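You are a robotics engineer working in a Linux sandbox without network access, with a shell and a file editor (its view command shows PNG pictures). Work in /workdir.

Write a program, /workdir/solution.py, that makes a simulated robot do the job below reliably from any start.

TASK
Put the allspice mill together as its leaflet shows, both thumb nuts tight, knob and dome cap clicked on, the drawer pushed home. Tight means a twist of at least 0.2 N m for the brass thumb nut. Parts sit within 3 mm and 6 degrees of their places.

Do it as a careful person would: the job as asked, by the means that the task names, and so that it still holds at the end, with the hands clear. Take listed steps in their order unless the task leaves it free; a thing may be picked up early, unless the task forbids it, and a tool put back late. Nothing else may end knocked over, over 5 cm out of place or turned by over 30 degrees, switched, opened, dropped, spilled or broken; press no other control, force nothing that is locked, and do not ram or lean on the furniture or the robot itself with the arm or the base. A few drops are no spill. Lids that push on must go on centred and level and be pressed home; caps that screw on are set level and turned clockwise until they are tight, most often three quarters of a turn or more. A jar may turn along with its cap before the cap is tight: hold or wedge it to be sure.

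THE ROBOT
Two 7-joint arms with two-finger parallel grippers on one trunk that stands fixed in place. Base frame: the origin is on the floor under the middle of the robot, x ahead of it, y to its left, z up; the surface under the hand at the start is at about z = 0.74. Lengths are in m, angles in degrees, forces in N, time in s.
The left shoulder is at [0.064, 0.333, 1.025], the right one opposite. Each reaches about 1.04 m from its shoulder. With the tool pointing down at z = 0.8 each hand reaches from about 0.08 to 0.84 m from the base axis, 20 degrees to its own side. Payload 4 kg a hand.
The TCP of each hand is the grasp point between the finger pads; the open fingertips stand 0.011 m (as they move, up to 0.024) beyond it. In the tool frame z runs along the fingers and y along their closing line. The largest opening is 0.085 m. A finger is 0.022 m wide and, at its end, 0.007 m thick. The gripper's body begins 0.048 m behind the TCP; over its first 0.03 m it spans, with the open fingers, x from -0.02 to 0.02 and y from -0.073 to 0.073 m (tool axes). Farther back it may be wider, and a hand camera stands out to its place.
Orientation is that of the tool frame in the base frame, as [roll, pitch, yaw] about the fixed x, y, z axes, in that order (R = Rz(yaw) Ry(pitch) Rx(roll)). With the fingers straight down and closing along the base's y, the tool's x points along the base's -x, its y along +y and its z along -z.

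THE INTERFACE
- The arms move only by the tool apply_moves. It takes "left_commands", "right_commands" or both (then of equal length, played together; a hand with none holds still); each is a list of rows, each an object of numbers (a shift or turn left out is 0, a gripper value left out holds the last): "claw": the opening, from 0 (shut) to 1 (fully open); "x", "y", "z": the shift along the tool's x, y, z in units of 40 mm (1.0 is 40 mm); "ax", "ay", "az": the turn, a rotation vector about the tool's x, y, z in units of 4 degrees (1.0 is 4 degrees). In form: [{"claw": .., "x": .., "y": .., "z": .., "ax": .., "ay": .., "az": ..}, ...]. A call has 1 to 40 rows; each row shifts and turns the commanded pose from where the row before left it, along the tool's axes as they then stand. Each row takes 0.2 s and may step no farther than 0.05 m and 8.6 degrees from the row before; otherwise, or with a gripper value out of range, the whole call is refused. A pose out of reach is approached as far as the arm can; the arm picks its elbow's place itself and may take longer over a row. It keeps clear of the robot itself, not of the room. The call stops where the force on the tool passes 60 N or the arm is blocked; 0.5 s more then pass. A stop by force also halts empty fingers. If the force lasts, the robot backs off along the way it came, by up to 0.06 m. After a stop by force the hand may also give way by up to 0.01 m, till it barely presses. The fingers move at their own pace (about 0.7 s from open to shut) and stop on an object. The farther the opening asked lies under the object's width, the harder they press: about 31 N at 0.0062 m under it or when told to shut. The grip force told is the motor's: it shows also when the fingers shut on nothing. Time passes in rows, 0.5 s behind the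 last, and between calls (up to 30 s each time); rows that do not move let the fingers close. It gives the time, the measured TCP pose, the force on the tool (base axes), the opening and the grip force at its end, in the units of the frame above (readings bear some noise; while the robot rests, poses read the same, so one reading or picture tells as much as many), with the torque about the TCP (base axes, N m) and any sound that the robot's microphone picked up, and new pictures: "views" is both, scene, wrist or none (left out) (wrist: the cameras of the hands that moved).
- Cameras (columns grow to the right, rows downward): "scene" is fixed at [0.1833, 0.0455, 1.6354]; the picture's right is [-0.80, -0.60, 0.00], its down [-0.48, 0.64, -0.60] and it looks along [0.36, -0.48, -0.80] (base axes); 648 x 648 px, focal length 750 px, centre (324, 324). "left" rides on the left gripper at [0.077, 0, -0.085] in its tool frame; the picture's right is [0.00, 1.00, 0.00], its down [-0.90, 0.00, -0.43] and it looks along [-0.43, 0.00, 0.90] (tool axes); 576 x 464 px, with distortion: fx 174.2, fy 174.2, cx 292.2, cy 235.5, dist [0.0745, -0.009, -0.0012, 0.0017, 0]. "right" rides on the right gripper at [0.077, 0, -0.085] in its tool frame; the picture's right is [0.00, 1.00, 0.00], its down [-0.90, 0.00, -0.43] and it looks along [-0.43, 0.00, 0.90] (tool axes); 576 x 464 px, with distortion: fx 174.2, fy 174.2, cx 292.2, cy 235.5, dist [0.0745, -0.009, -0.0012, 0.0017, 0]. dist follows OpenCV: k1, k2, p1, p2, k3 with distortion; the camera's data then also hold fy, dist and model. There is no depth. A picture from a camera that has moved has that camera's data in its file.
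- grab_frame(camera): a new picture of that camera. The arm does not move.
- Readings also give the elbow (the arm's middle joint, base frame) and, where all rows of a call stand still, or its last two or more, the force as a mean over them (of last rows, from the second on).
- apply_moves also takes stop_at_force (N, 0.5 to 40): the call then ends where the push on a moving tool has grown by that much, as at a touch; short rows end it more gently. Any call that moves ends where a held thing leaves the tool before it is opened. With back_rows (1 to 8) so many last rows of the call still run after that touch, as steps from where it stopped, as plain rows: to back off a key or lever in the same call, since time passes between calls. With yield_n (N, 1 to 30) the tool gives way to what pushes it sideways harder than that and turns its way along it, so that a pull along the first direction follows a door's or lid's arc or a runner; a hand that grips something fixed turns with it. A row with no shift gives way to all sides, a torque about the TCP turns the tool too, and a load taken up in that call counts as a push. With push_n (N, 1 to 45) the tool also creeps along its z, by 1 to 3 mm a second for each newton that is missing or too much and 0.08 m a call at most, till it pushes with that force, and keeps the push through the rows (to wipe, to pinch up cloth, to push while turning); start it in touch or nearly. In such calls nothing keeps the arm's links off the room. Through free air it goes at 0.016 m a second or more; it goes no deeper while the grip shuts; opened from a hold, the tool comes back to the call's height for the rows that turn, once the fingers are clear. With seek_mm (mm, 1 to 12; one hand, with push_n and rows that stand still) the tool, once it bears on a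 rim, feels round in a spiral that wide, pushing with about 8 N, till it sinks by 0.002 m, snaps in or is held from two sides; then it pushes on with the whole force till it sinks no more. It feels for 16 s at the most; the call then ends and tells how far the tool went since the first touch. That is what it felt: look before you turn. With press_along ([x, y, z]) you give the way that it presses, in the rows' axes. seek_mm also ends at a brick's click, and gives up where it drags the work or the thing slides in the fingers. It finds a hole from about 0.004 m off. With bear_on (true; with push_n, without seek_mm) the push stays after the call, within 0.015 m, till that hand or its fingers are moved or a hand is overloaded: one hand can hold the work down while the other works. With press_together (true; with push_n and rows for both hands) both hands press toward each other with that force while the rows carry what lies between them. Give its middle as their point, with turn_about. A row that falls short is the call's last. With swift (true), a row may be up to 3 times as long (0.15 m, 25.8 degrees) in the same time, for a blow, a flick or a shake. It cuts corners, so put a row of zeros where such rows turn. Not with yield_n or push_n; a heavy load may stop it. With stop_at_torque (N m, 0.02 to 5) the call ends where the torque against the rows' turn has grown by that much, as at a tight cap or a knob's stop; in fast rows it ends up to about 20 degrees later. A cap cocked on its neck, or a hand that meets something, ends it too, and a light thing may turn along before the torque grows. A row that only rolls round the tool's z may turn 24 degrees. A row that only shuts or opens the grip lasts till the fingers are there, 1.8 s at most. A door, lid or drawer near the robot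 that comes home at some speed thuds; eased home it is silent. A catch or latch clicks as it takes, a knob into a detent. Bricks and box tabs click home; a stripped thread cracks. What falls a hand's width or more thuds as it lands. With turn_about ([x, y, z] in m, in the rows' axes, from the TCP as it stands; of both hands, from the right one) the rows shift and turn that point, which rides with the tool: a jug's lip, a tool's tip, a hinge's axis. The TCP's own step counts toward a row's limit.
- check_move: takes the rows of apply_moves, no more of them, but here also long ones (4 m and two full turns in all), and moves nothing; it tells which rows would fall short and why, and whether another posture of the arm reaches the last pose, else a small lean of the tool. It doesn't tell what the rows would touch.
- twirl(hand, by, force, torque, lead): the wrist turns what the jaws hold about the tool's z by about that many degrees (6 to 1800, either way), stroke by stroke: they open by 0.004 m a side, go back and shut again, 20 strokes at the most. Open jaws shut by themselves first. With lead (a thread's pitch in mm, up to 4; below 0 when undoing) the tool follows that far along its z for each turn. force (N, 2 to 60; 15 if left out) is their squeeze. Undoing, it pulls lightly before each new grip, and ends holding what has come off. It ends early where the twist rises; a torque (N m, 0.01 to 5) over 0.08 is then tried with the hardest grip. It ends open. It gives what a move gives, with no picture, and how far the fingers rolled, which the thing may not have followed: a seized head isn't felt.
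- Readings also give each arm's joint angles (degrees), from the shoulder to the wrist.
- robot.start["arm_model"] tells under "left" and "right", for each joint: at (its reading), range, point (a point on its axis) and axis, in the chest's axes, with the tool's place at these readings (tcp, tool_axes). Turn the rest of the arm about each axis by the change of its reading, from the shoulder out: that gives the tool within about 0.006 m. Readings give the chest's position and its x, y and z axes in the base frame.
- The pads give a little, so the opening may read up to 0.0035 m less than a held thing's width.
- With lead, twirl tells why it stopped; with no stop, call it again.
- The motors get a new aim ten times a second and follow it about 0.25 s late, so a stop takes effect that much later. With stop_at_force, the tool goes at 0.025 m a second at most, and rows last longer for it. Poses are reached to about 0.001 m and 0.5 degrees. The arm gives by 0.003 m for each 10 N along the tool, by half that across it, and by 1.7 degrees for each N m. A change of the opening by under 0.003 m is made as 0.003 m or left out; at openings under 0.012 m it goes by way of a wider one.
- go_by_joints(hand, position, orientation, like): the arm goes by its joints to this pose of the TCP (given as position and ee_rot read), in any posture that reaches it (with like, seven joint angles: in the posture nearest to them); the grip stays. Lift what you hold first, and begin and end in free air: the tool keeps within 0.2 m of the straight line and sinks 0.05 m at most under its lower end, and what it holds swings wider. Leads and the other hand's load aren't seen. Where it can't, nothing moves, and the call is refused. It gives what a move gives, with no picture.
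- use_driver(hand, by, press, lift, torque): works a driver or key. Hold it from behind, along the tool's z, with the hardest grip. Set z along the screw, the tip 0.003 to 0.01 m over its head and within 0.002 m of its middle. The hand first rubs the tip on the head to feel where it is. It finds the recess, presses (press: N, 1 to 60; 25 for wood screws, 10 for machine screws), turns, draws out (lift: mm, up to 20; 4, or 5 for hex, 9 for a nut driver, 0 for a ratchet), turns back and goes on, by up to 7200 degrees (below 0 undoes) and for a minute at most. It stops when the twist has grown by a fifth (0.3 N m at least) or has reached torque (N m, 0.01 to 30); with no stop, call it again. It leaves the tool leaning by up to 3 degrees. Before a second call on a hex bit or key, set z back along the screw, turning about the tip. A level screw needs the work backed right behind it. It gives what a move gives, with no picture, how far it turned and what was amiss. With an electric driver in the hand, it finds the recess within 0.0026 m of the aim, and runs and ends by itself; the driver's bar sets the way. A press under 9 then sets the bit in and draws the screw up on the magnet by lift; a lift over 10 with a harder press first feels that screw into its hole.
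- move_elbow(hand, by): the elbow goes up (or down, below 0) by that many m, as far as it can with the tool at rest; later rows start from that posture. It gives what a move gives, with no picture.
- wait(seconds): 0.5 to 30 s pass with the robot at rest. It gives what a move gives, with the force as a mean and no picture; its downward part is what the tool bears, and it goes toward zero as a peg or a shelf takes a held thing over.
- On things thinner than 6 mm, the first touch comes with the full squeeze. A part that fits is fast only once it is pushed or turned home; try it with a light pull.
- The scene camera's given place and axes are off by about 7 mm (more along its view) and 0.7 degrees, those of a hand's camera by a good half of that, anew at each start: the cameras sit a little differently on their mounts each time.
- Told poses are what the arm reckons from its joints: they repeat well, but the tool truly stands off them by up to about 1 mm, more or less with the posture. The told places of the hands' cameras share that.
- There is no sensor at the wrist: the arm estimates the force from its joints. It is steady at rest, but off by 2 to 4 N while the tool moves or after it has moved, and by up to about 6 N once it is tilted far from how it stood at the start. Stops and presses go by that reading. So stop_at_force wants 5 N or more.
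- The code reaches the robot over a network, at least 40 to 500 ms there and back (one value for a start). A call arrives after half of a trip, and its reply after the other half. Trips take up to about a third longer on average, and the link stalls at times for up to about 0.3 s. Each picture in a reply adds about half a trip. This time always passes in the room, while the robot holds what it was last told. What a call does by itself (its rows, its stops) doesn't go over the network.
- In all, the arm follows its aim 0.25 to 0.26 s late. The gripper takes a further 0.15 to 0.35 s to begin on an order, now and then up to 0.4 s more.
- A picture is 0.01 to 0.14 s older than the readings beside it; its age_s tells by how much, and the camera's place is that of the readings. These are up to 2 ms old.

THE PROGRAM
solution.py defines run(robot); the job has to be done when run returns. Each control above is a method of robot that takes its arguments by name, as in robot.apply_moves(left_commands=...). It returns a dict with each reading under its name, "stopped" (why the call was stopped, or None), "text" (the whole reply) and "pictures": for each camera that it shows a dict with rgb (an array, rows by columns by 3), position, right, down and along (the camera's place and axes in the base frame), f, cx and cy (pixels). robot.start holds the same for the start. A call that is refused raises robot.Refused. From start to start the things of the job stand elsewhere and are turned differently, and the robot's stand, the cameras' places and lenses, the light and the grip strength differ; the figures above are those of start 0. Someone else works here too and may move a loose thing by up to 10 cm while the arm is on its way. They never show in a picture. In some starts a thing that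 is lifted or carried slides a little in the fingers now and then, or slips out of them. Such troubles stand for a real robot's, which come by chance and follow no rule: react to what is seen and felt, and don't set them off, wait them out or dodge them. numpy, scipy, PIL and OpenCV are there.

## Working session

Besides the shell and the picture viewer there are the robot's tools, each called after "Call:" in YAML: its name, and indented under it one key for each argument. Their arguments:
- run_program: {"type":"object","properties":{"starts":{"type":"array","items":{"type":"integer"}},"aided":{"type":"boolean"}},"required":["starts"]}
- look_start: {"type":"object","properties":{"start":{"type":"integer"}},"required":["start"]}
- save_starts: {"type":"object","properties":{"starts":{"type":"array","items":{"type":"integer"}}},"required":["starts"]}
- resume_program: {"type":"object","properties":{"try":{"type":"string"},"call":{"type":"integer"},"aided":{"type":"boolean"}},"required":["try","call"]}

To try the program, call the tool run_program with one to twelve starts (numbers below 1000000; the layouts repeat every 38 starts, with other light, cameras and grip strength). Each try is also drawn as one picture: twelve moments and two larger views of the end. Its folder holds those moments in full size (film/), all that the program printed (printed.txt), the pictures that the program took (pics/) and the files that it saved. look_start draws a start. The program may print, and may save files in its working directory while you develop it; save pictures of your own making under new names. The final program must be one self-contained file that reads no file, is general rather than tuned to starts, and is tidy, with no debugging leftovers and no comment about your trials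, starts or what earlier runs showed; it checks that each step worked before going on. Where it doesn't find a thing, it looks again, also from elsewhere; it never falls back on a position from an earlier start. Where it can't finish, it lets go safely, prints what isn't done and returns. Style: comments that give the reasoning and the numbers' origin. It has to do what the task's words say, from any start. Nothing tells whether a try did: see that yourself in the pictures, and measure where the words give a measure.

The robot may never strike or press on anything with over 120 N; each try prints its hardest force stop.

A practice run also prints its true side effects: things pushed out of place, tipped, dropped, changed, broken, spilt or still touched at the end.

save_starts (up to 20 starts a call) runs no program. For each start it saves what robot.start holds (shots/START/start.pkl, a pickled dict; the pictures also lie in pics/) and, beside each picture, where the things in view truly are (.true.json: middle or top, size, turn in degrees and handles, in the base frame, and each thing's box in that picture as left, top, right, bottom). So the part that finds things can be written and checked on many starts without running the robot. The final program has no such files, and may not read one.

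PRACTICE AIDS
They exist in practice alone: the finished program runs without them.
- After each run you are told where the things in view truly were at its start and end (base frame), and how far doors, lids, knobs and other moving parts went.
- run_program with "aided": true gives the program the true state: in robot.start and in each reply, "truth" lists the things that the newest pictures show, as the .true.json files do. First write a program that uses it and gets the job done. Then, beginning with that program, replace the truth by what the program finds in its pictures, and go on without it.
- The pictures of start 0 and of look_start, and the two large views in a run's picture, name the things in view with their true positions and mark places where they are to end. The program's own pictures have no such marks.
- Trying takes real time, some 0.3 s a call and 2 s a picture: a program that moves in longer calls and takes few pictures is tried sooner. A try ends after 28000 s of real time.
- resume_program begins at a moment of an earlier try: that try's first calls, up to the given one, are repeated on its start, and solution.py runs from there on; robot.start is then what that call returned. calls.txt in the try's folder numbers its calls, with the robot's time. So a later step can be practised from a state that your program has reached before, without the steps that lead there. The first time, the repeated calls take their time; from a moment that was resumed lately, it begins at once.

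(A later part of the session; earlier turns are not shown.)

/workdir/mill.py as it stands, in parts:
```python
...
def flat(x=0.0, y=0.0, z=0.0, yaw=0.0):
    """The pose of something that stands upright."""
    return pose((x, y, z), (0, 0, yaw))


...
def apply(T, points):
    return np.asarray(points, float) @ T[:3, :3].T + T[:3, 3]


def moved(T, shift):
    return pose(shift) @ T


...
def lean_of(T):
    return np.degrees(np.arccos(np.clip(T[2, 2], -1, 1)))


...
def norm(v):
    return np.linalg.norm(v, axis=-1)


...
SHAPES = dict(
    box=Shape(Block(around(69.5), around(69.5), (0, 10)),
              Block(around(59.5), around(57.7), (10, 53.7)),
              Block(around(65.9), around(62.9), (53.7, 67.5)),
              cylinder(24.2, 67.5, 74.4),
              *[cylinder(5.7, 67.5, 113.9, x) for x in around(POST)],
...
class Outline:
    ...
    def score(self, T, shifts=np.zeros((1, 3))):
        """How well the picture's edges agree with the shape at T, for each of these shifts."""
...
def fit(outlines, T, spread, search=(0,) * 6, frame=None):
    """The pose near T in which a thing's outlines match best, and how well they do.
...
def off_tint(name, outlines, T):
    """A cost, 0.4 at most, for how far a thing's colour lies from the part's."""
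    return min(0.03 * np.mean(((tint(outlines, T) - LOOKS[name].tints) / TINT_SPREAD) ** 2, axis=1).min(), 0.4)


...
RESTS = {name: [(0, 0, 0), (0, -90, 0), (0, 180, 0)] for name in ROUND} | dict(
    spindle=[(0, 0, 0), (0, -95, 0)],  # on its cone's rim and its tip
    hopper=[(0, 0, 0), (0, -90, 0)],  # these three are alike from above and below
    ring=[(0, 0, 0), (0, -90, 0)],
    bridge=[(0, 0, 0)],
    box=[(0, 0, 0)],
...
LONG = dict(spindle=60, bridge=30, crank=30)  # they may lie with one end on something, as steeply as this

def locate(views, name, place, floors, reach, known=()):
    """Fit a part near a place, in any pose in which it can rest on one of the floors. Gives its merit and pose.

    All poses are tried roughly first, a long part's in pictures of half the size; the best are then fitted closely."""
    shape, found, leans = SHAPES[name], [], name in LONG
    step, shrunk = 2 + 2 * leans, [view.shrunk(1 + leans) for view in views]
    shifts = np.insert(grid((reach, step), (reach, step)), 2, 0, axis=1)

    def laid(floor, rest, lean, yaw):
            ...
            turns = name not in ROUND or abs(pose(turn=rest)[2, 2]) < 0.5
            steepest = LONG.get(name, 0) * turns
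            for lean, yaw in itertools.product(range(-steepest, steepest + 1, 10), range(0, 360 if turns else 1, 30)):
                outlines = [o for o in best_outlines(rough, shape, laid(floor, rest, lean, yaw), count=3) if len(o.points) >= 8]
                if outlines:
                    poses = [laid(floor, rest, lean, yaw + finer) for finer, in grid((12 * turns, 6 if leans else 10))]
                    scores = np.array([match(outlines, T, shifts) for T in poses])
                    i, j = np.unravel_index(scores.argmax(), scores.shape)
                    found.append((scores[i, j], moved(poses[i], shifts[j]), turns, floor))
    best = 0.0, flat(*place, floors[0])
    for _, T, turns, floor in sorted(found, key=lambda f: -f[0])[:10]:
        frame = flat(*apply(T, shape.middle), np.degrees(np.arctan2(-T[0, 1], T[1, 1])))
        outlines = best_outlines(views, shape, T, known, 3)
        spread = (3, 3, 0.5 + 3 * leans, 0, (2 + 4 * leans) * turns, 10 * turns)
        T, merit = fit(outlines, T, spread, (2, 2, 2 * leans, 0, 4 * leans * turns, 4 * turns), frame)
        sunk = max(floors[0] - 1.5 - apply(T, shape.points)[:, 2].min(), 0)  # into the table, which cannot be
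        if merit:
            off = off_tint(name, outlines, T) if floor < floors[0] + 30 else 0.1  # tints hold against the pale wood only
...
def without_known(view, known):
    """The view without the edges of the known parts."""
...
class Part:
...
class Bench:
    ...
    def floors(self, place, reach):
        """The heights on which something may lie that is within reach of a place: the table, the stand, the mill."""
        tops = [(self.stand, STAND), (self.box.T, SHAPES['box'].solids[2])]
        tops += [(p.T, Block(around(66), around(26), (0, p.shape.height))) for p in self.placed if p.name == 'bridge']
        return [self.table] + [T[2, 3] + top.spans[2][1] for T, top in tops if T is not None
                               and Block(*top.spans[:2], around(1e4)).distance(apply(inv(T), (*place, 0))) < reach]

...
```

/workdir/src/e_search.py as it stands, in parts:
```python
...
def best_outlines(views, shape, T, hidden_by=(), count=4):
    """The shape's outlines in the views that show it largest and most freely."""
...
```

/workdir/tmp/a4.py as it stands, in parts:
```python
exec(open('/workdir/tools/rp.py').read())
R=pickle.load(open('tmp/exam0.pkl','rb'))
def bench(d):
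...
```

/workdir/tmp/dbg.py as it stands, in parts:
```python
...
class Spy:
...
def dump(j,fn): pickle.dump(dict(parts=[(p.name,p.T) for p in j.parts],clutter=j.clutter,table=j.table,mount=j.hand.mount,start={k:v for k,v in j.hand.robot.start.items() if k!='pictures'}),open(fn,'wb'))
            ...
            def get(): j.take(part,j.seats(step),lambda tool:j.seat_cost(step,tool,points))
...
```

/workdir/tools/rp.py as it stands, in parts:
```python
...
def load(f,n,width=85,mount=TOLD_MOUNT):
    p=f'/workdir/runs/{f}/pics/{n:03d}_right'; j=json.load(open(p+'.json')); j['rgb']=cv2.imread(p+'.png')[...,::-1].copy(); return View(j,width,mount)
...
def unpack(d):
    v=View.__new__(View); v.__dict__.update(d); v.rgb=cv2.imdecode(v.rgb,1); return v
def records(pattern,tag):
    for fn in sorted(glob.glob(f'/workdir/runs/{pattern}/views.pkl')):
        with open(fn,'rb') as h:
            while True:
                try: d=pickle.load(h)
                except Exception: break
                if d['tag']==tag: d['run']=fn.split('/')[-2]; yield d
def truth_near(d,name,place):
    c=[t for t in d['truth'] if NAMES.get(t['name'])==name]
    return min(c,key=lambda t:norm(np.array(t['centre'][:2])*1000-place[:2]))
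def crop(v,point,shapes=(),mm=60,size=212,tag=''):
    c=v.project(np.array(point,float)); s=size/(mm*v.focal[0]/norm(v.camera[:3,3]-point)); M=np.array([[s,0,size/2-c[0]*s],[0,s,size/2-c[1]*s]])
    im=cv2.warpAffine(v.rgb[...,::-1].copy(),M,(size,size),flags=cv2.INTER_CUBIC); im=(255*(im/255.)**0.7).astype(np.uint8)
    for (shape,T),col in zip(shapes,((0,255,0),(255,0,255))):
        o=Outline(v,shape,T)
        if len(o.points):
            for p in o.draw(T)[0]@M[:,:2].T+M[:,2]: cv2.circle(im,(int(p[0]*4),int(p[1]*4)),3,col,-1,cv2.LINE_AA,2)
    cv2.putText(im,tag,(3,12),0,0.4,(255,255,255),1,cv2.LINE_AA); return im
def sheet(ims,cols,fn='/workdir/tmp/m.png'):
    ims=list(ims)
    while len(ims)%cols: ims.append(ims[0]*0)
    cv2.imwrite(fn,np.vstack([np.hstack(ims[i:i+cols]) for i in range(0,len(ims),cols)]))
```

```bash
cd /workdir; for s in 20 21 23 24 27 28 32 33 34 35 36 37; do grep -aE -B1 "examine (spindle|crank|drawer|hopper|ring)" runs/028_start$s/log.txt | grep -av "^--" | paste - - | sed -E "s/^([0-9]+) +locate ([a-z]+) 3 \[[^]]*\] (\[[^]]*\]) merit/$s \1 \2 \3 m/; s/cpu [0-9.]+\s+[0-9]+ examine [a-z]+//; s/truth//" | cut -c1-190; done; cat src/d_fit.py
```

```text
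20 109 spindle [740. 808.] m 0.46 mid [ 517.2 -464.1  748.2] lean 96 axis 54 yaw 54  True rest 1  [ 517. -464.  748.] foot 725 yaw -30.0 tilt 95
20 135 hopper [740.] m 0.08 mid [ 458.8 -312.6  768.3] lean 90 axis -113 yaw 69  False rest 0  [ 466. -260.  763.] foot 740 yaw -42.0 tilt 0
20 146 hopper [740.] m 0.17 mid [ 460.5 -272.7  767.6] lean 90 axis 2 yaw 1  False rest 0  [ 466. -260.  763.] foot 740 yaw -42.0 tilt 0
20 215 hopper [740.] m 0.76 mid [ 465.7 -260.2  763.3] lean 0 axis 0 yaw 0  True rest 0  [ 466. -260.  763.] foot 740 yaw -42.0 tilt 0
20 253 hopper [740.] m 0.77 mid [ 469.8 -260.7  763.3] lean 0 axis 0 yaw 0  True rest 0  [ 470. -261.  763.] foot 740 yaw 122.0 tilt 0
20 554 crank [740.] m 0.09 mid [ 384.7 -412.6  768. ] lean 86 axis 149 yaw 61  False rest 0  [ 357. -433.  749.] foot 740 yaw -161.0 tilt 0
20 600 ring [740.] m 0.02 mid [ 638.9 -606.3  757.3] lean 91 axis -11 yaw -10  False rest 0  [ 652. -594.  747.] foot 740 yaw -89.0 tilt 0
20 691 drawer [740.] m 0.53 mid [ 529.2 -175.1  760.3] lean 178 axis -128 yaw 53  True rest 2  [ 532. -173.  760.] foot 740 yaw -127.0 tilt 0
20 728 drawer [740.] m 0.61 mid [ 554.3 -173.7  793.9] lean 90 axis 168 yaw 78  True rest 1  [ 532. -173.  760.] foot 740 yaw -127.0 tilt 0
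20 767 drawer [740.] m 0.65 mid [ 374.  -452.7  760.1] lean 0 axis -110 yaw 69  True rest 0  [ 532. -173.  760.] foot 740 yaw -127.0 tilt 0
20 803 drawer [740.] m 0.11 mid [ 543.8 -185.3  759.5] lean 180 axis 168 yaw -13  False rest 0  [ 532. -173.  760.] foot 740 yaw -127.0 tilt 0
21 166 spindle [740.] m 0.44 mid [ 442.7 -142.4  748.6] lean 95 axis -164 yaw -164  True rest 1  [ 443. -142.  748.] foot 727 yaw -94.0 tilt 95
21 260 drawer [740.] m 0.67 mid [ 699.1 -378.7  760.4] lean 0 axis -158 yaw 23  True rest 0  [ 699. -379.  760.] foot 740 yaw 23.0 tilt 0
21 390 ring [740.] m 0.83 mid [ 699.9 -574.6  747.6] lean 0 axis 0 yaw 0  True rest 0  [ 700. -575.  747.] foot 740 yaw -102.0 tilt 0
21 423 crank [740.] m 0.56 mid [ 413.2 -651.5  750.1] lean 0 axis -180 yaw -180  True rest 0  [ 413. -652.  749.] foot 740 yaw -180.0 tilt 0
23 206 crank [740.] m 0.59 mid [ 465.6 -555.9  749.3] lean 0 axis 53 yaw 52  True rest 0  [ 466. -556.  749.] foot 740 yaw 52.0 tilt 0
23 324 ring [740.] m 0.87 mid [ 313.1 -501.1  747.1] lean 0 axis 0 yaw 0  True rest 0  [ 313. -501.  747.] foot 740 yaw -160.0 tilt 180
23 510 spindle [740. 808.] m 0.42 mid [ 548.9 -446.7  748.1] lean 95 axis 10 yaw 10  True rest 1  [ 548. -446.  748.] foot 729 yaw -125.0 tilt 95
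23 569 drawer [740.] m 0.68 mid [ 509.5 -283.1  759.8] lean 0 axis 77 yaw -106  True rest 0  [ 510. -283.  760.] foot 740 yaw -106.0 tilt 0
24 111 drawer [740.] m 0.71 mid [ 458.3 -393.3  759.4] lean 0 axis -109 yaw 71  True rest 0  [ 458. -394.  760.] foot 740 yaw 71.0 tilt 0
24 150 crank [740.] m 0.53 mid [ 617.9 -758.9  748.8] lean 90 axis -5 yaw -95  True rest 4  [ 617. -759.  749.] foot 738 yaw -95.0 tilt 90
24 202 spindle [740.] m 0.53 mid [ 602.7 -387.5  747.7] lean 96 axis -92 yaw -92  True rest 1  [ 602. -388.  748.] foot 729 yaw -2.0 tilt 95
24 404 hopper [740.] m 0.73 mid [ 722.4 -377.7  763.1] lean 0 axis 0 yaw 0  True rest 0  [ 722. -378.  763.] foot 740 yaw -14.0 tilt 0
24 548 ring [740.] m 0.85 mid [ 304.  -560.2  746.9] lean 0 axis 0 yaw 0  True rest 0  [ 304. -561.  747.] foot 740 yaw -140.0 tilt 180
27 111 hopper [740.] m 0.80 mid [ 456.6 -361.6  763.4] lean 0 axis 0 yaw 0  True rest 0  [ 456. -362.  763.] foot 740 yaw 175.0 tilt 180
27 149 ring [740.] m 0.72 mid [ 690.9 -517.3  747.9] lean 0 axis 0 yaw 0  True rest 0  [ 691. -517.  747.] foot 740 yaw 167.0 tilt 0
27 184 crank [740.] m 0.59 mid [ 512.9 -662.2  749.4] lean 1 axis -19 yaw -21  True rest 0  [ 513. -662.  749.] foot 740 yaw -21.0 tilt 0
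27 257 spindle [740.] m 0.32 mid [ 336.1 -310.   748. ] lean 95 axis 6 yaw 6  True rest 1  [ 335. -307.  748.] foot 727 yaw -82.0 tilt 95
27 318 drawer [740.] m 0.36 mid [ 602.7 -221.6  759.6] lean 178 axis -100 yaw 79  True rest 2  [ 608. -223.  773.] foot 732 yaw -102.0 tilt 25
28 278 drawer [740.] m 0.65 mid [ 382.1 -311.   759.4] lean 0 axis 121 yaw -57  True rest 0  [ 382. -311.  760.] foot 740 yaw -57.0 tilt 0
28 423 ring [740.] m 0.02 mid [ 575.7 -652.   756.4] lean 90 axis -10 yaw -10  False rest 0  [ 595. -638.  747.] foot 740 yaw -113.0 tilt 0
28 530 spindle [740. 756.] m 0.33 mid [ 734.7 -156.9  756. ] lean 104 axis 88 yaw 88  True rest 1  [ 710. -162.  804.] foot 745 yaw -90.0 tilt 0
28 571 hopper [740.] m 0.23 mid [ 474.3 -188.5  767.8] lean 90 axis -143 yaw 38  False rest 0  [ 495. -179.  763.] foot 740 yaw 153.0 tilt 0
32 143 crank [739.] m 0.52 mid [ 664.2 -643.5  749.1] lean 0 axis 25 yaw 25  True rest 0  [ 664. -644.  749.] foot 740 yaw 25.0 tilt 0
32 233 hopper [739.] m 0.64 mid [ 536.  -262.1  768.3] lean 90 axis -132 yaw 44  True rest 1  [ 536. -262.  769.] foot 735 yaw -41.0 tilt 90
32 342 spindle [739. 755. 807.] m 0.41 mid [ 689.2 -238.9  747.2] lean 96 axis -52 yaw -52  True rest 1  [ 689. -239.  748.] foot 726 yaw -139.0 tilt 95
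32 399 ring [739.] m 0.78 mid [ 506.9 -515.7  746.5] lean 0 axis 0 yaw 0  True rest 0  [ 507. -516.  747.] foot 740 yaw -146.0 tilt 180
32 614 drawer [739.] m 0.66 mid [ 557.2 -396.1  759.2] lean 0 axis -80 yaw 100  True rest 0  [ 557. -396.  760.] foot 740 yaw 100.0 tilt 0
33 197 drawer [740.] m 0.70 mid [ 621.5 -131.   759.5] lean 0 axis -102 yaw 76  True rest 0  [ 621. -131.  760.] foot 740 yaw 76.0 tilt 0
33 296 hopper [740.] m 0.66 mid [ 660.6 -256.9  768.7] lean 91 axis 13 yaw 16  True rest 1  [ 661. -257.  769.] foot 728 yaw 102.0 tilt 90
33 312 ring [740.] m 0.12 mid [ 661.2 -234.4  756.9] lean 91 axis 114 yaw 112  False rest 0  [ 754. -217.  747.] foot 740 yaw -127.0 tilt 0
33 381 ring [740.] m 0.84 mid [ 753.5 -216.9  746.3] lean 0 axis 0 yaw 0  True rest 0  [ 754. -217.  747.] foot 740 yaw -127.0 tilt 0
33 423 ring [740.] m 0.83 mid [ 585.6 -225.1  747.7] lean 0 axis 0 yaw 0  True rest 0  [ 585. -225.  747.] foot 740 yaw -57.0 tilt 0
33 556 spindle [740.] m 0.48 mid [ 511.7 -155.5  747.6] lean 95 axis 72 yaw 72  True rest 1  [ 512. -156.  748.] foot 730 yaw -18.0 tilt 95
33 634 crank [740.] m 0.55 mid [ 669.8 -619.4  750.2] lean 1 axis 44 yaw -139  True rest 0  [ 670. -619.  749.] foot 740 yaw -140.0 tilt 0
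34 135 drawer [740.] m 0.70 mid [ 437.6 -487.6  759.4] lean 0 axis -2 yaw -5  True rest 0  [ 437. -487.  760.] foot 740 yaw -5.0 tilt 0
34 379 spindle [740. 756.] m 0.31 mid [ 741.4 -210.7  748.2] lean 95 axis 90 yaw 90  True rest 1  [ 715. -200.  804.] foot 745 yaw -90.0 tilt 0
34 487 hopper [740.] m 0.01 mid [ 482.5 -199.4  767.8] lean 91 axis -8 yaw -9  False rest 0  [ 465. -189.  763.] foot 740 yaw -38.0 tilt 0
35 502 hopper [739.] m 0.09 mid [559.1 -82.6 767.9] lean 90 axis 23 yaw -159  False rest 0  [559. -98. 763.] foot 740 yaw -148.0 tilt 0
35 536 drawer [739.] m 0.04 mid [ 443.8 -156.8  768.2] lean 90 axis -12 yaw 169  False rest 0  [ 426. -167.  760.] foot 740 yaw 102.0 tilt 0
35 598 crank [739.] m 0.05 mid [ 496.1 -521.1  766.4] lean 95 axis 171 yaw 78  False rest 0  [ 515. -517.  749.] foot 740 yaw -176.0 tilt 0
35 648 ring [739.] m 0.03 mid [ 401.3 -384.9  756.5] lean 90 axis 69 yaw 70  False rest 0  [ 404. -389.  747.] foot 740 yaw 73.0 tilt 0
35 685 spindle [739. 755.] m 0.30 mid [ 730.9 -121.   766.3] lean 111 axis 87 yaw 86  True rest 1  [ 708. -125.  804.] foot 745 yaw -91.0 tilt 0
36 153 spindle [739.] m 0.43 mid [ 449.7 -400.1  747.3] lean 96 axis -8 yaw -8  True rest 1  [ 450. -400.  748.] foot 728 yaw 107.0 tilt 95
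36 350 hopper [739.] m 0.74 mid [ 448.5 -184.   767.7] lean 90 axis 90 yaw 90  True rest 1  [ 449. -184.  769.] foot 739 yaw 0.0 tilt 90
36 408 ring [739.] m 0.83 mid [ 687.9 -591.2  745.9] lean 0 axis 0 yaw 0  True rest 0  [ 689. -591.  747.] foot 740 yaw -148.0 tilt 0
36 442 crank [739.] m 0.57 mid [ 462.2 -382.5  748.7] lean 1 axis 163 yaw 164  True rest 0  [ 463. -382.  749.] foot 740 yaw 164.0 tilt 0
36 603 drawer [739.] m 0.70 mid [ 515.4 -497.4  758.7] lean 0 axis 69 yaw 68  True rest 0  [ 516. -497.  760.] foot 740 yaw 68.0 tilt 0
37 181 spindle [740.] m 0.52 mid [ 560.1 -111.2  748.1] lean 95 axis 123 yaw 123  True rest 1  [ 561. -111.  748.] foot 727 yaw 14.0 tilt 95
37 300 ring [740.] m 0.87 mid [ 426.5 -571.2  746.9] lean 0 axis 0 yaw 0  True rest 0  [ 427. -572.  747.] foot 740 yaw 47.0 tilt 0
37 381 crank [740.] m 0.55 mid [ 410.7 -484.   747.9] lean 176 axis -176 yaw -176  True rest 2  [ 411. -484.  747.] foot 735 yaw -177.0 tilt 176
37 568 drawer [740.] m 0.69 mid [ 359.5 -180.6  759.3] lean 0 axis 102 yaw 105  True rest 0  [ 360. -181.  760.] foot 740 yaw 105.0 tilt 0


def refine(sights, x, spread, reaches=(2, 1.5, 1.5, 1.25)):
    """Shift the numbers x until the drawn edges lie on the pictures' edges.

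    `sights` are (picture, weight, draw) with draw(x) giving pixels and a second set of pixels a little farther
    along each edge. `spread` tells how far each number is likely to lie from zero."""
    x = np.array(x, float)
    for reach in reaches:
        rows, misses, weights = [], [], []
        for rgb, weight, draw in sights:
            uv, farther = draw(x)
            normals = (farther - uv)[:, ::-1] * (1, -1) / np.maximum(norm(farther - uv), 1e-9)[:, None]
            miss, clear = nearest_edges(rgb, uv, normals, reach)
            rows.append(np.array([np.sum((draw(x + d)[0] - uv) * normals, axis=1) / 0.01
                                  for d in np.eye(len(x)) * 0.01]).T)
            misses.append(miss)
            weights.append(weight * clear)
        J, miss, weight = np.vstack(rows), np.concatenate(misses), np.concatenate(weights)
        prior, step = (0.5 / np.asarray(spread, float)) ** 2, np.zeros(len(x))
        for tolerance in (1.0, 0.5, 0.35, 0.35):  # pixels; edges that miss by more count less and less
            w = weight / (1 + ((miss - J @ step) / tolerance) ** 2)
            step = np.linalg.solve(J.T @ (J * w[:, None]) + np.diag(prior), J.T @ (w * miss) - prior * x)
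        x += step
    return x


def agreement(field, uv, normals):
    """Mean match (-1 to 1) of the edge field with edges at these pixels; uv may hold many tries in its rows."""
    doubled = np.stack([normals[..., 0] ** 2 - normals[..., 1] ** 2, 2 * normals[..., 0] * normals[..., 1]], -1)
    return np.mean(np.sum(sample(field, uv) * doubled, axis=-1), axis=-1)


def grid(*spans):
    """All combinations of values from (half range, step) pairs."""
    return np.array(list(itertools.product(*[np.arange(-(n := int(half / step)), n + 1) * step for half, step in spans])))


def match(outlines, T, shifts=np.zeros((1, 3))):
    """The outlines' mean score for each shift; near and free views count most."""
    shares = [o.share / o.scale ** 2 for o in outlines]
    return np.average([o.score(T, shifts) for o in outlines], axis=0, weights=shares)


def displaced(T, frame, x):
    """T, shifted along and turned about the axes of a frame."""
    return frame @ pose(x[:3], x[3:]) @ inv(frame) @ T


def scan(outlines, T, frame, search, step):
    """Try out shifts and turns of T as far as the six numbers of `search` say. Gives the best match and its numbers."""
    turn_step = np.degrees(1.5 * step / norm(apply(inv(frame) @ T, outlines[0].points)).max())
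    shifts, best = grid(*[(half, step) for half in search[:3]]), (-1.0, None)
    for turn in grid(*[(half, turn_step) for half in search[3:]]):
        scores = match(outlines, displaced(T, frame, np.r_[0, 0, 0, turn]), shifts @ frame[:3, :3].T)
        if scores.max() > best[0]:
            best = scores.max(), np.r_[shifts[scores.argmax()], turn]
    return best


def fit(outlines, T, spread, search=(0,) * 6, frame=None):
    """The pose near T in which a thing's outlines match best, and how well they do.

    `spread` tells how far the thing is likely to be shifted along and turned about the axes of `frame` (its own,
    if none is given); 0 holds it fast. `search` tells how far each of the six is tried out first."""
    outlines = [o for o in outlines if len(o.points) >= 8]
    if not outlines:
        return T, 0.0
    frame, spread = T if frame is None else frame, np.array(spread, float)
    start = scan(outlines, T, frame, search, min(o.scale for o in outlines))[1]
    free = np.eye(6)[:, spread > 0]
    sights = [(o.view.rgb, 1.0, lambda x, o=o: o.draw(displaced(T, frame, free @ x))) for o in outlines]
    found = displaced(T, frame, free @ refine(sights, start @ free, spread @ free))
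    return found, float(match(outlines, found)[0])


def fit_upright(outlines, T, reach, turn=0.0):
    """`fit` for a thing that stands at a known height, within `reach` of T and turned by up to `turn`."""
    return fit(outlines, T, (reach + 1, reach + 1, 0, 0, 0, 2 * turn), (reach, reach, 0, 0, 0, turn))


def finger_edges():
    """Edges of the open pads and of the palm's notch, in the tool frame: the camera's own calibration target."""
    edges = []
    for s in (-1, 1):
        y = s * 42.55
        edges += [line((-10.57, y, -24), (-10.57, y, 6), 1.2), line((-7, y, 10.88), (7, y, 10.88), 1.0),
                  line((8.72, y + s, 10.88), (8.72, y + 6 * s, 10.88), 0.6),
                  line((11, y + 1.54 * s, -24), (11, y + 1.54 * s, 6), 1.5),
                  line((11, y + 2 * s, -26.28), (11, y + 7 * s, -26.28), 0.6),
                  line((9.84, 9 * s, -48.16), (9.84, 14.5 * s, -48.16), 0.4),
                  line((9.84, 1.5 * s, -49.89), (9.84, 6.5 * s, -48.55), 0.5)]
    return np.vstack(edges)


def mount_of(x):
    return TOLD_MOUNT @ pose(x[:3], x[3:6])


MOUNT_SPREAD = (3, 3, 6, 0.3, 0.3, 0.3)  # mm and degrees, from the stated tolerance of the camera's mount


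def finger_sight(views):
    """The open fingers as a sight for `refine`, and the camera's offset that they give by themselves."""
    view, edges = views[0], finger_edges()
    # The fingers stand still while the room passes behind them, so the brighter values make a clean background.
    rgb = np.sort([v.rgb for v in views], axis=0)[3 * len(views) // 4]

    def draw(x):
        back = inv(mount_of(x))
        return [view.pixels(apply(back, edges[:, :3] + along * edges[:, 3:])) for along in (0, 0.1)]

    field, x = edge_field(rgb), np.zeros(6)
    for blur, spans in ((2.0, [(10, 1), (10, 1), (22, 1.5)]), (0.7, [(2, 0.4), (2, 0.4), (3, 0.5)])):
        uv, farther = draw(x)
        normals = (farther - uv)[:, ::-1] * (1, -1) / norm(farther - uv)[:, None]
        points, shifts = apply(inv(mount_of(x)), edges[::2, :3]), grid(*spans)
        soft = cv2.GaussianBlur(field, None, blur)
        scores = np.concatenate([agreement(soft, view.pixels(points - part[:, None]), normals[::2])
                                 for part in np.array_split(shifts, 20)])
        x[:3] += shifts[scores.argmax()]
    sight = rgb, 3.0, draw
    return sight, refine([sight], x, MOUNT_SPREAD)


def calibrate(views, box_views, B):
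    """The camera's mount and the box's pose, from the open fingers and from the box as seen from several sides."""
    fingers, x = finger_sight(views)
    x = np.r_[x, np.zeros(4)]

    def box_at(x):
        return B @ flat(*x[6:])

    sights = [(view.rgb, 0.3, lambda x, o=Outline(view, SHAPES['box'], B): o.draw(box_at(x), mount_of(x)))
              for view in box_views]
    x = refine([fingers, *sights], x, (*MOUNT_SPREAD, 5, 5, 1.5, 3), (3, 2, 1.5, 1.5, 1.25))
    return mount_of(x), box_at(x)
```

```bash
cd /workdir; cat src/b_parts.py src/c_camera.py; sed -n 1,60p src/e_search.py
```

```text
# ---------------------------------------------------------------------------
# The mill's parts, as measured in the hand camera's pictures. z = 0 is a part's foot.
# ---------------------------------------------------------------------------

def around(half):
    return -half, half


POST = 52  # the two posts stand this far from the middle, along the box's x; the drawer side is its -y
PIN = 72  # from the crank's square hole to the pin for the knob, along the crank's x

SHAPES = dict(
    box=Shape(Block(around(69.5), around(69.5), (0, 10)),
              Block(around(59.5), around(57.7), (10, 53.7)),
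              Block(around(65.9), around(62.9), (53.7, 67.5)),
              cylinder(24.2, 67.5, 74.4),
              *[cylinder(5.7, 67.5, 113.9, x) for x in around(POST)],
              *[cylinder(2.8, 113.9, 132.2, x) for x in around(POST)],
              holes=[cylinder(21, 67.5, 76), Block(around(30), around(3.2), (67.5, 76)),
                     *[cylinder(2.8, 56, 67.5, 0, y) for y in (-10.2, 0, 10.2)],
                     Block(around(26.9), (-57.7, 30), (10, 53))]),
    burr=Shape(cylinder(19.7, 0, 20), Block(around(24), around(3), (0, 6.2)), holes=[Lathe((14, 0), (16.6, 20))]),
    spindle=Shape(cylinder(2.5, 0, 11), Lathe((12.4, 11), (5.6, 33)), cylinder(3.9, 33, 92),
                  Block(around(2.9), around(2.9), (92, 106)), cylinder(2.55, 106, 118)),
    hopper=Shape(cylinder(28.1, 0, 46.1), holes=[cylinder(26, 0, 46.1)]),
    bridge=Shape(Block(around(65.9), around(12), (0, 7.7)),
                 holes=[cylinder(6.5, 0, 7.7), *[cylinder(3.5, 0, 7.7, x) for x in around(POST)]]),
    nut=Shape(cylinder(6.4, 0, 4), cylinder(12.9, 4, 13.8), holes=[cylinder(3.2, 0, 13.8)]),
    bush=Shape(cylinder(5.8, 0, 7.6), cylinder(9.3, 7.6, 19.4), holes=[cylinder(4.35, 0, 19.4)]),
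    ring=Shape(cylinder(16.9, 0.5, 13.6), holes=[cylinder(4.4, 0, 13.6)]),
    crank=Shape(Block(around(9.75), around(9.75), (0, 13.6)), Block((9.75, 73.5), around(7.5), (0, 4.5)),
                cylinder(7.5, 0, 4.5, 73.5), cylinder(2.45, 4.5, 19, PIN),
                holes=[Block(around(3.25), around(3.25), (0, 13.6))]),
    cap=Shape(Lathe((8.6, 0), (8.7, 12), (6.7, 16.7), (0.5, 17.8))),
    knob=Shape(Lathe((8.4, 0), (11.3, 5.7), (12, 11.7), (12.4, 17.7), (11.9, 22.7), (10.4, 26.2), (0.5, 27.8))),
    drawer=Shape(Block(around(25.8), (-27, 54), (0, 39)), Block(around(28.7), (-33.5, -27), (0, 39.5)),
                 Lathe((4.7, 0), (8.1, 7), (9, 11), (8.9, 15), (5.1, 18), (0.5, 18.8), at=pose((0, -33.5, 22), (90, 0, 0))),
                 holes=[Block(around(23), (-27, 51.2), (3.6, 39))]),
)
ROUND = 'burr', 'spindle', 'hopper', 'nut', 'bush', 'ring', 'cap', 'knob'
# The stand's board, in the frame of the bridge as it is laid out above it. The spindle stands on the bridge's +y side.
STAND = Block(around(78), (-23, 77), (-23, -7))


# ---------------------------------------------------------------------------
# The gripper and its camera
# ---------------------------------------------------------------------------

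OPEN = 85.0
# Where the camera is told to sit on the tool (columns: the picture's right, down, along).
TOLD_MOUNT = pose((76.9, 0, -84.2), (0, -25.48, 0)) @ flat(yaw=90)


def fingertip(width):
    """How far the fingertips stand beyond the TCP: the fingers swing on 57 mm links."""
    return np.sqrt(57 ** 2 - (width / 2 - 5.6) ** 2) - 32.5


def gripper_blocks(width):
    """Pads, finger backs, links and body in the tool frame, at this opening."""
    y, z = width / 2, fingertip(width)
    blocks = [Block(around(20), around(max(y + 31, 61)), (-95, -48))]
    for s in (-1, 1):
        blocks += [Block(around(11), (s * y, s * (y + 7)), (z - 38, z)),
                   Block(around(12), (s * (y + 5), s * (y + 14)), (z - 38, z - 11)),
                   Block(around(14), (s * (y + 5), s * (y + 22)), (z - 45, z - 26)),
                   Block(around(20), (s * (y + 1), s * (y + 31)), (-48, z - 38))]
    return blocks


class View:
    """One picture of the hand camera, with the tool's pose and the camera's place on the tool."""

    def __init__(self, picture, width, mount=TOLD_MOUNT):
        told = np.eye(4)
        axes = np.array([picture['right'], picture['down'], picture['along']]).T
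        told[:3, :3] = Rotation.from_matrix(axes).as_matrix()
        told[:3, 3] = np.asarray(picture['position']) * 1000
        self.tool = told @ inv(TOLD_MOUNT)
        self.mount, self.width = mount, width
        self.rgb = np.asarray(picture['rgb'])
        self.focal = np.array([picture['f'], picture.get('fy', picture['f'])])
        self.centre = np.array([picture['cx'], picture['cy']])
        self.dist = np.asarray(picture.get('dist', np.zeros(5)), float)

    @property
    def camera(self):
        return self.tool @ self.mount

    def but(self, **changes):
        view = copy.copy(self)
        vars(view).update(changes)
        return view

    def shrunk(self, by):
        """A smaller picture with softer edges, for rough searches."""
        field = cv2.GaussianBlur(self.field, None, 0.8 * by)[::by, ::by].copy()
        return self.but(rgb=self.rgb[::by, ::by], free=self.free[::by, ::by].copy(), field=field,
                        focal=self.focal / by, centre=self.centre / by)

    def pixels(self, points):
        """Where points that are given in the camera's frame show in the picture."""
        x, y = np.moveaxis(points[..., :2] / np.maximum(points[..., 2:], 1), -1, 0)
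        k1, k2, p1, p2, _ = self.dist
        r2 = np.minimum(x * x + y * y, 6)  # 6 lies beyond the picture's corners
        gain = 1 + k1 * r2 + k2 * r2 * r2
        return np.stack([x * gain + 2 * p1 * x * y + p2 * (r2 + 2 * x * x),
                         y * gain + p1 * (r2 + 2 * y * y) + 2 * p2 * x * y], -1) * self.focal + self.centre

    def project(self, points):
        return self.pixels(apply(inv(self.camera), points))

    def field(self):
        return edge_field(self.rgb)

    def free(self):
        """1 where the picture shows the room, 0 on the gripper and along the border."""
        mask = np.zeros(self.rgb.shape[:2], np.uint8)
        mask[4:-4, 4:-4] = 1
        for block in gripper_blocks(self.width):
            hull = cv2.convexHull(self.pixels(apply(inv(self.mount), block.corners())).astype(np.int32))
            cv2.fillConvexPoly(mask, hull, 0)
        return cv2.erode(mask, np.ones((5, 5), np.uint8))


def sample(image, uv, how=cv2.INTER_LINEAR):
    """The image's values at a table of pixel places."""
    return cv2.remap(image, uv.astype(np.float32), None, how)


# Brightness and two colour differences. Hue counts more than in plain RGB, as steel is about as bright as the wood.
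CHANNELS = np.array([[1 / 3, 1 / 3, 1 / 3], [1, 0, -1], [0.5, -1, 0.5]])


def edge_field(rgb):
    """Per pixel a complex number: its angle is twice the edge normal's, its size goes to 1 at clear edges.

    Contrast is taken as a ratio, so shade and sun count alike; wood grain stays well under the 0.05 a pixel
    at which the size is one half."""
    level = cv2.transform(np.log(rgb.astype(np.float32) + 25), CHANNELS)
    gx, gy = (cv2.Scharr(level, cv2.CV_32F, dx, 1 - dx, scale=1 / 32) for dx in (1, 0))
    xx, yy, xy = (cv2.transform(p, np.ones((1, 3))) for p in (gx * gx, gy * gy, gx * gy))
    return np.dstack([xx - yy, 2 * xy]) / (xx + yy + 0.05 ** 2)[..., None]


# ---------------------------------------------------------------------------
# Fitting shapes to the edges in pictures
# ---------------------------------------------------------------------------

def hidden(points, eye, things):
    """Which of the points lie behind one of the things, which are pairs of a shape and a pose."""
    behind = np.zeros(len(points), bool)
    for shape, T in things:
        behind |= shape.hides(apply(inv(T), points), apply(inv(T), eye))
    return behind


class Outline:
    """The edges that a shape at about a known pose shows in one view."""

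    def __init__(self, view, shape, T, hidden_by=(), held=False):
        self.view = view
        eye = view.camera[:3, 3]
        self.scale = (inv(view.camera) @ T)[2, 3] / view.focal[0]  # mm a pixel
        e = shape.edges(apply(inv(T), eye), max(1.5 * self.scale, 0.8))
        points = apply(T, e[:, :3])
        shows = ~hidden(points, eye, hidden_by)
        free = np.ones(view.rgb.shape[:2], np.uint8) if held else view.free
        if len(e):
            shows &= sample(free, view.project(points)[None], cv2.INTER_NEAREST)[0] > 0
        self.points, self.along = e[shows, :3], e[shows, 3:]
        self.share = shows.mean() if len(e) else 0.0

    def draw(self, T, mount=None):
        """The points' pixels with the shape at T, and pixels a little farther along each edge."""
        seen = inv(self.view.camera if mount is None else self.view.tool @ mount) @ T
        return [self.view.pixels(apply(seen, self.points + along * self.along)) for along in (0, 0.1)]

    def score(self, T, shifts=np.zeros((1, 3))):
        """How well the picture's edges agree with the shape at T, for each of these shifts."""
        uv, farther = self.draw(T)
        normals = (farther - uv)[:, ::-1] * (1, -1) / np.maximum(norm(farther - uv), 1e-9)[:, None]
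        some = slice(None, None, 1 + len(uv) // 150)
        points = apply(inv(self.view.camera) @ T, self.points[some])
        return agreement(self.view.field, self.view.pixels(points + (shifts @ self.view.camera[:3, :3])[:, None]), normals[some])


def nearest_edges(rgb, uv, normals, reach):
    """How far along each normal the best edge lies (pixels), and how clear it is (0 to 1)."""
    steps = np.arange(-reach - 0.75, reach + 0.8, 0.25)
    profile = sample(rgb.astype(np.float32), uv[:, None] + steps[:, None] * normals[:, None], cv2.INTER_CUBIC)
    slope = norm((profile[:, 4:] - profile[:, :-4]) @ CHANNELS.T)
    left, middle, right, steps = slope[:, :-2], slope[:, 1:-1], slope[:, 2:], steps[3:-3]
    peaks = np.where((middle > left) & (middle >= right), middle, 0)
    best = np.argmax(peaks / (1 + (2 * steps / reach) ** 2), axis=1)
    left, middle, right, peak = (a[np.arange(len(uv)), best] for a in (left, middle, right, peaks))
    between = (right - left) / np.maximum(2 * (2 * middle - left - right), 1e-6)
    contrast = peak / (profile[np.arange(len(uv)), best + 3].mean(axis=1) + 25)
    return steps[best] + 0.25 * np.clip(between, -1, 1), contrast ** 2 / (contrast ** 2 + 0.06 ** 2)


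# ---------------------------------------------------------------------------
# Finding things on the table
# ---------------------------------------------------------------------------

CELL = 2.0  # mm; about what a pixel covers from the survey's height
BENCH = (150, 1030), (-950, 110)  # x and y of the table that is searched: what the right arm reaches


class Plan:
    """The pictures laid over each other as a plan of the table, cut at any height.

    Edges that lie at that height fall on each other and stay; all others smear."""

    def __init__(self, views, region=BENCH):
        self.views = views
        self.origin = np.array(region)[:, 0]
        self.size = tuple(int(np.ceil((hi - lo) / CELL / 4)) * 4 for lo, hi in region)
        self.cuts = {}

    def layers(self, z):
        """Each picture as it falls on the plane z, with weights that favour near and steep views."""
        xs, ys = (lo + CELL * (np.arange(0, n, 4) + 1.5) for lo, n in zip(self.origin, self.size))
        points = np.dstack([*np.meshgrid(xs, ys), np.full((len(ys), len(xs)), z)])
        for view in self.views:
            way = view.camera[:3, 3] - points
            weight = (way[..., 2] * 300 / norm(way) ** 2) ** 3 * (way @ view.camera[:3, 2] < -0.3 * norm(way))
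            uv, weight = (cv2.resize(a.astype(np.float32), self.size) for a in (view.project(points), weight))
            yield sample(view.rgb, uv), weight * cv2.erode(sample(view.free, uv, cv2.INTER_NEAREST), None)

    def cut(self, z):
        if z not in self.cuts:
            field, total = 0, 0.01
            for rgb, weight in self.layers(z):
                field, total = field + edge_field(rgb) * weight[..., None], total + weight
            self.cuts[z] = cv2.GaussianBlur(field / total[..., None], None, 0.6)
        return self.cuts[z]

    def candidates(self, shape, foot, levels, period, count):
        """Poses in which the edges that a shape has at these levels match the cuts there."""
        edges = np.vstack([s.edges(np.array([0, 0, 1e4]), 1.0) for s in (*shape.solids, *shape.holes)])
        edges = edges[(shape.on_surface(edges[:, :3])) & (np.abs(edges[:, 5]) < 0.1)]
        layers = [edges[np.abs(edges[:, 2] - level) < 2.5] for level in levels]
        half = int(shape.radius / CELL) + 2
        fields = [cv2.copyMakeBorder(self.cut(foot + level), *[half] * 4, cv2.BORDER_CONSTANT) for level in levels]
        best, yaws = np.full(self.size[::-1], -1, np.float32), np.zeros(self.size[::-1])
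        for yaw in np.arange(0, period, 5) if period else [0]:
            score = 0
            for field, layer in zip(fields, layers):
                points, along = apply(flat(yaw=yaw), layer[:, :3]), apply(flat(yaw=yaw), layer[:, 3:])
                stencil = np.zeros((2 * half + 1, 2 * half + 1, 2), np.float32)
                cells = np.round(points[:, 1::-1] / CELL).astype(int).T + half
                np.add.at(stencil, tuple(cells), np.c_[along[:, 1] ** 2 - along[:, 0] ** 2, -2 * along[:, 0] * along[:, 1]])
                score = score + cv2.matchTemplate(field, stencil / sum(map(len, layers)), cv2.TM_CCORR)
            yaws[score > best] = yaw
            best = np.maximum(best, score)
        found = []
        for _ in range(count):
            _, score, _, (i, j) = cv2.minMaxLoc(best)
```

```bash
cd /workdir; export OMP_NUM_THREADS=1 OPENBLAS_NUM_THREADS=1; cat > tmp/n1.py <<'E'
exec(open('tools/rp.py').read())
R=list(records('028_*','examine')); pickle.dump(R,open('tmp/exam1.pkl','wb')); print(len(R))
ims=[]
for d in R:
    if d['name']!='nut': continue
    T=d['found'][1]; mid=apply(T,SHAPES['nut'].middle); t=truth_near(d,'nut',mid)
    if t['tilt']>170 and norm(np.array(t['centre'])*1000-mid)<5:
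        vs=[unpack(v) for v in d['view']]
        ims+=[crop(v,mid,mm=44,size=180,tag=f"{d['run'][-2:]} got {lean_of(T):.0f} m{d['found'][0]:.2f}") for v in vs]
print(len(ims)); sheet(ims,6)
E
python3 tmp/n1.py
```

```text
152
24
```

View /workdir/tmp/m.png

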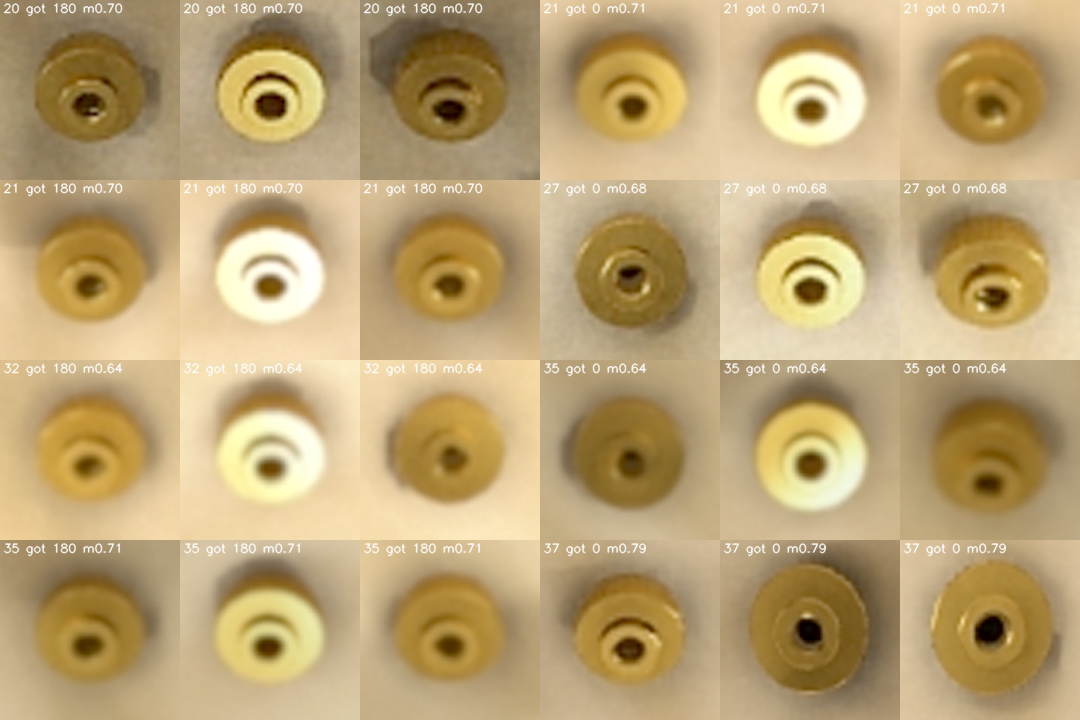

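```bash
cd /workdir; export OMP_NUM_THREADS=1 OPENBLAS_NUM_THREADS=1; cat > tmp/n2.py <<'E'
exec(open('tools/rp.py').read())
import inspect,time
src=inspect.getsource(mill.locate)
src=src.replace("found.append((scores[i, j], moved(poses[i], shifts[j]), turns, floor))","found.append((scores[i, j], moved(poses[i], shifts[j]), turns, floor, RESTS[name].index(rest)))")
src=src[:src.index("    best = 0.0")]+'''
    out=[]; found.sort(key=lambda f:-f[0]); cnt=collections.Counter()
    for rank,(s, T, turns, floor, r) in enumerate(found):
        cnt[r,floor]+=1
        if rank>=10 and cnt[r,floor]>2: continue
        frame = flat(*apply(T, shape.middle), np.degrees(np.arctan2(-T[0, 1], T[1, 1])))
        outlines = best_outlines(views, shape, T, known, 3)
        spread = (3, 3, 0.5 + 3 * leans, 0, (2 + 4 * leans) * turns, 10 * turns)
        T, merit = fit(outlines, T, spread, (2, 2, 2 * leans, 0, 4 * leans * turns, 4 * turns), frame)
        sunk = max(floors[0] - 1.5 - apply(T, shape.points)[:, 2].min(), 0)
        if merit:
            off = off_tint(name, outlines, T) if floor < floors[0] + 30 else 0.1
            os_=[o for o in best_outlines(views, shape, T, known, 3) if len(o.points)>=8]
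            out.append(dict(rank=rank,rough=s,T=T,rest=r,floor=floor,merit=merit,off=off,sunk=sunk,per=[(float(o.score(T)[0]),len(o.points)*max(1.5*o.scale,0.8),o.share,o.scale) for o in os_]))
    return out
'''
exec(src.replace('def locate','def finalists'),vars(mill))
part=int(sys.argv[1]); R=pickle.load(open('tmp/exam0.pkl','rb'))+pickle.load(open('tmp/exam1.pkl','rb'))
res={}
for i,d in enumerate(R):
    if i%2!=part: continue
    name=d['name']; shape=SHAPES[name]; vs=[unpack(v) for v in d['view']]
    own=d.get('own') or [False]*len(d['parts'])
    place=apply(d['guess'],shape.middle)
    known=[(SHAPES[n],T) for (n,T,pl,h),o in zip(d['parts'],own) if not o and not (n==name and norm(apply(T,shape.middle)[:2]-place[:2])<25)]
    b=Bench(None); b.table=d['table']; b.stand=d['stand']; b.box=Part('box',d['parts'][0][1]); b.placed=[Part(n,T) for n,T,pl,h in d['parts'] if pl]
    long=name in LONG; t0=time.process_time()
    res[i]=mill.finalists([without_known(v,known) for v in vs],name,place[:2],b.floors(place[:2],10+50*long),16+8*long,known)
pickle.dump(res,open(f'tmp/fin{part}.pkl','wb'))
E
python3 - <<'E'
import pickle
R=pickle.load(open('tmp/exam0.pkl','rb')); print(len(R), R[0].keys(), R[0]['run'])
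E
sed -n 60,110p src/e_search.py
(timeout 570 python3 tmp/n2.py 0 & timeout 570 python3 tmp/n2.py 1; wait) 2>&1 | tail -5; ls -la tmp/fin?.pkl
```

```text
94 dict_keys(['tag', 'clock', 'view', 'parts', 'hold', 'truth', 'table', 'stand', 'name', 'guess', 'run']) 023_start1
            _, score, _, (i, j) = cv2.minMaxLoc(best)
            found.append((score, flat(*(self.origin + CELL * np.array([i, j])), foot, yaws[j, i])))
            cv2.circle(best, (i, j), 6, -1, -1)
        return found


def best_outlines(views, shape, T, hidden_by=(), count=4):
    """The shape's outlines in the views that show it largest and most freely."""
    middle = apply(T, (0, 0, shape.height / 2))

    def merit(view):
        way = view.camera[:3, 3] - middle
        u, v = view.project(middle).astype(int)
        inside = way @ view.camera[:3, 2] < -40 and 0 <= v < view.rgb.shape[0] and 0 <= u < view.rgb.shape[1]
        return way[2] / norm(way) ** 2 if inside and view.free[v, u] else 0

    ranked = sorted(((merit(v), i) for i, v in enumerate(views)), reverse=True)
    outlines = (Outline(views[i], shape, T, hidden_by) for m, i in ranked if m > 0.4 * ranked[0][0])
    return list(itertools.islice((o for o in outlines if o.share > 0.5), count))


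def tint(outlines, T):
    """A thing's colour against the table around it: log ratios of brightness, red to green and blue to green."""
    ratios = []
    for outline in outlines:
        view = outline.view
        hull = cv2.convexHull(outline.draw(T)[0].astype(np.float32))
        x, y, w, h = cv2.boundingRect(hull)
        x, y = max(x - 12, 0), max(y - 12, 0)
        window = np.s_[y:y + h + 24, x:x + w + 24]
        rgb, free = view.rgb[window], view.free[window] > 0
        mask = cv2.fillConvexPoly(np.zeros(free.shape, np.uint8), np.round(hull - (x, y)).astype(np.int32), 1)
        inside, outside = cv2.erode(mask, None) > 0, free & (cv2.dilate(mask, None, iterations=3) == 0)
        if inside.any() and outside.any():
            ratios.append(np.log((np.median(rgb[inside], axis=0) + 10) / (np.median(rgb[outside], axis=0) + 10)))
    r, g, b = np.median(ratios, axis=0) if ratios else np.zeros(3)
    return np.array([g, r - g, b - g])


def contrast(views, shape, T, bright, dark, channel=0):
    """How much brighter a thing is at some of its points than at others, in the views that show them all."""
    points, found = np.array([*bright, *dark], float), []
    for view in views:
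        uv = view.project(apply(T, points))[None]
        if sample(view.free, uv, cv2.INTER_NEAREST).all() and not shape.hides(points, apply(inv(T), view.camera[:3, 3])).any():
            level = (np.log(sample(view.rgb, uv)[0] + 25.0) @ CHANNELS.T)[:, channel]
            found.append(level[:len(bright)].mean() - level[len(bright):].mean())
    return float(np.median(found)) if found else None
-rw-r--r-- 1 agent agent 618492 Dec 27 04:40 tmp/fin0.pkl
```

```bash
cd /workdir; export OMP_NUM_THREADS=1 OPENBLAS_NUM_THREADS=1; time timeout 570 python3 tmp/n2.py 1 2>&1 | tail -5; ls -la tmp/fin?.pkl
```

```text
-rw-r--r-- 1 agent agent 618492 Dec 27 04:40 tmp/fin0.pkl
real	9m30.019s
user	9m6.090s
sys	0m19.960s
```

```bash
cd /workdir; export OMP_NUM_THREADS=1 OPENBLAS_NUM_THREADS=1; sed -i 's/if i%2!=part: continue/if i%4!=part: continue/' tmp/n2.py; (python3 tmp/n2.py 1 & python3 tmp/n2.py 3; wait) 2>&1 | tail -5; ls -la tmp/fin?.pkl
```

```text
-rw-r--r-- 1 agent agent 618492 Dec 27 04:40 tmp/fin0.pkl
-rw-r--r-- 1 agent agent 315967 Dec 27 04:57 tmp/fin1.pkl
-rw-r--r-- 1 agent agent 299510 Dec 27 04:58 tmp/fin3.pkl
```

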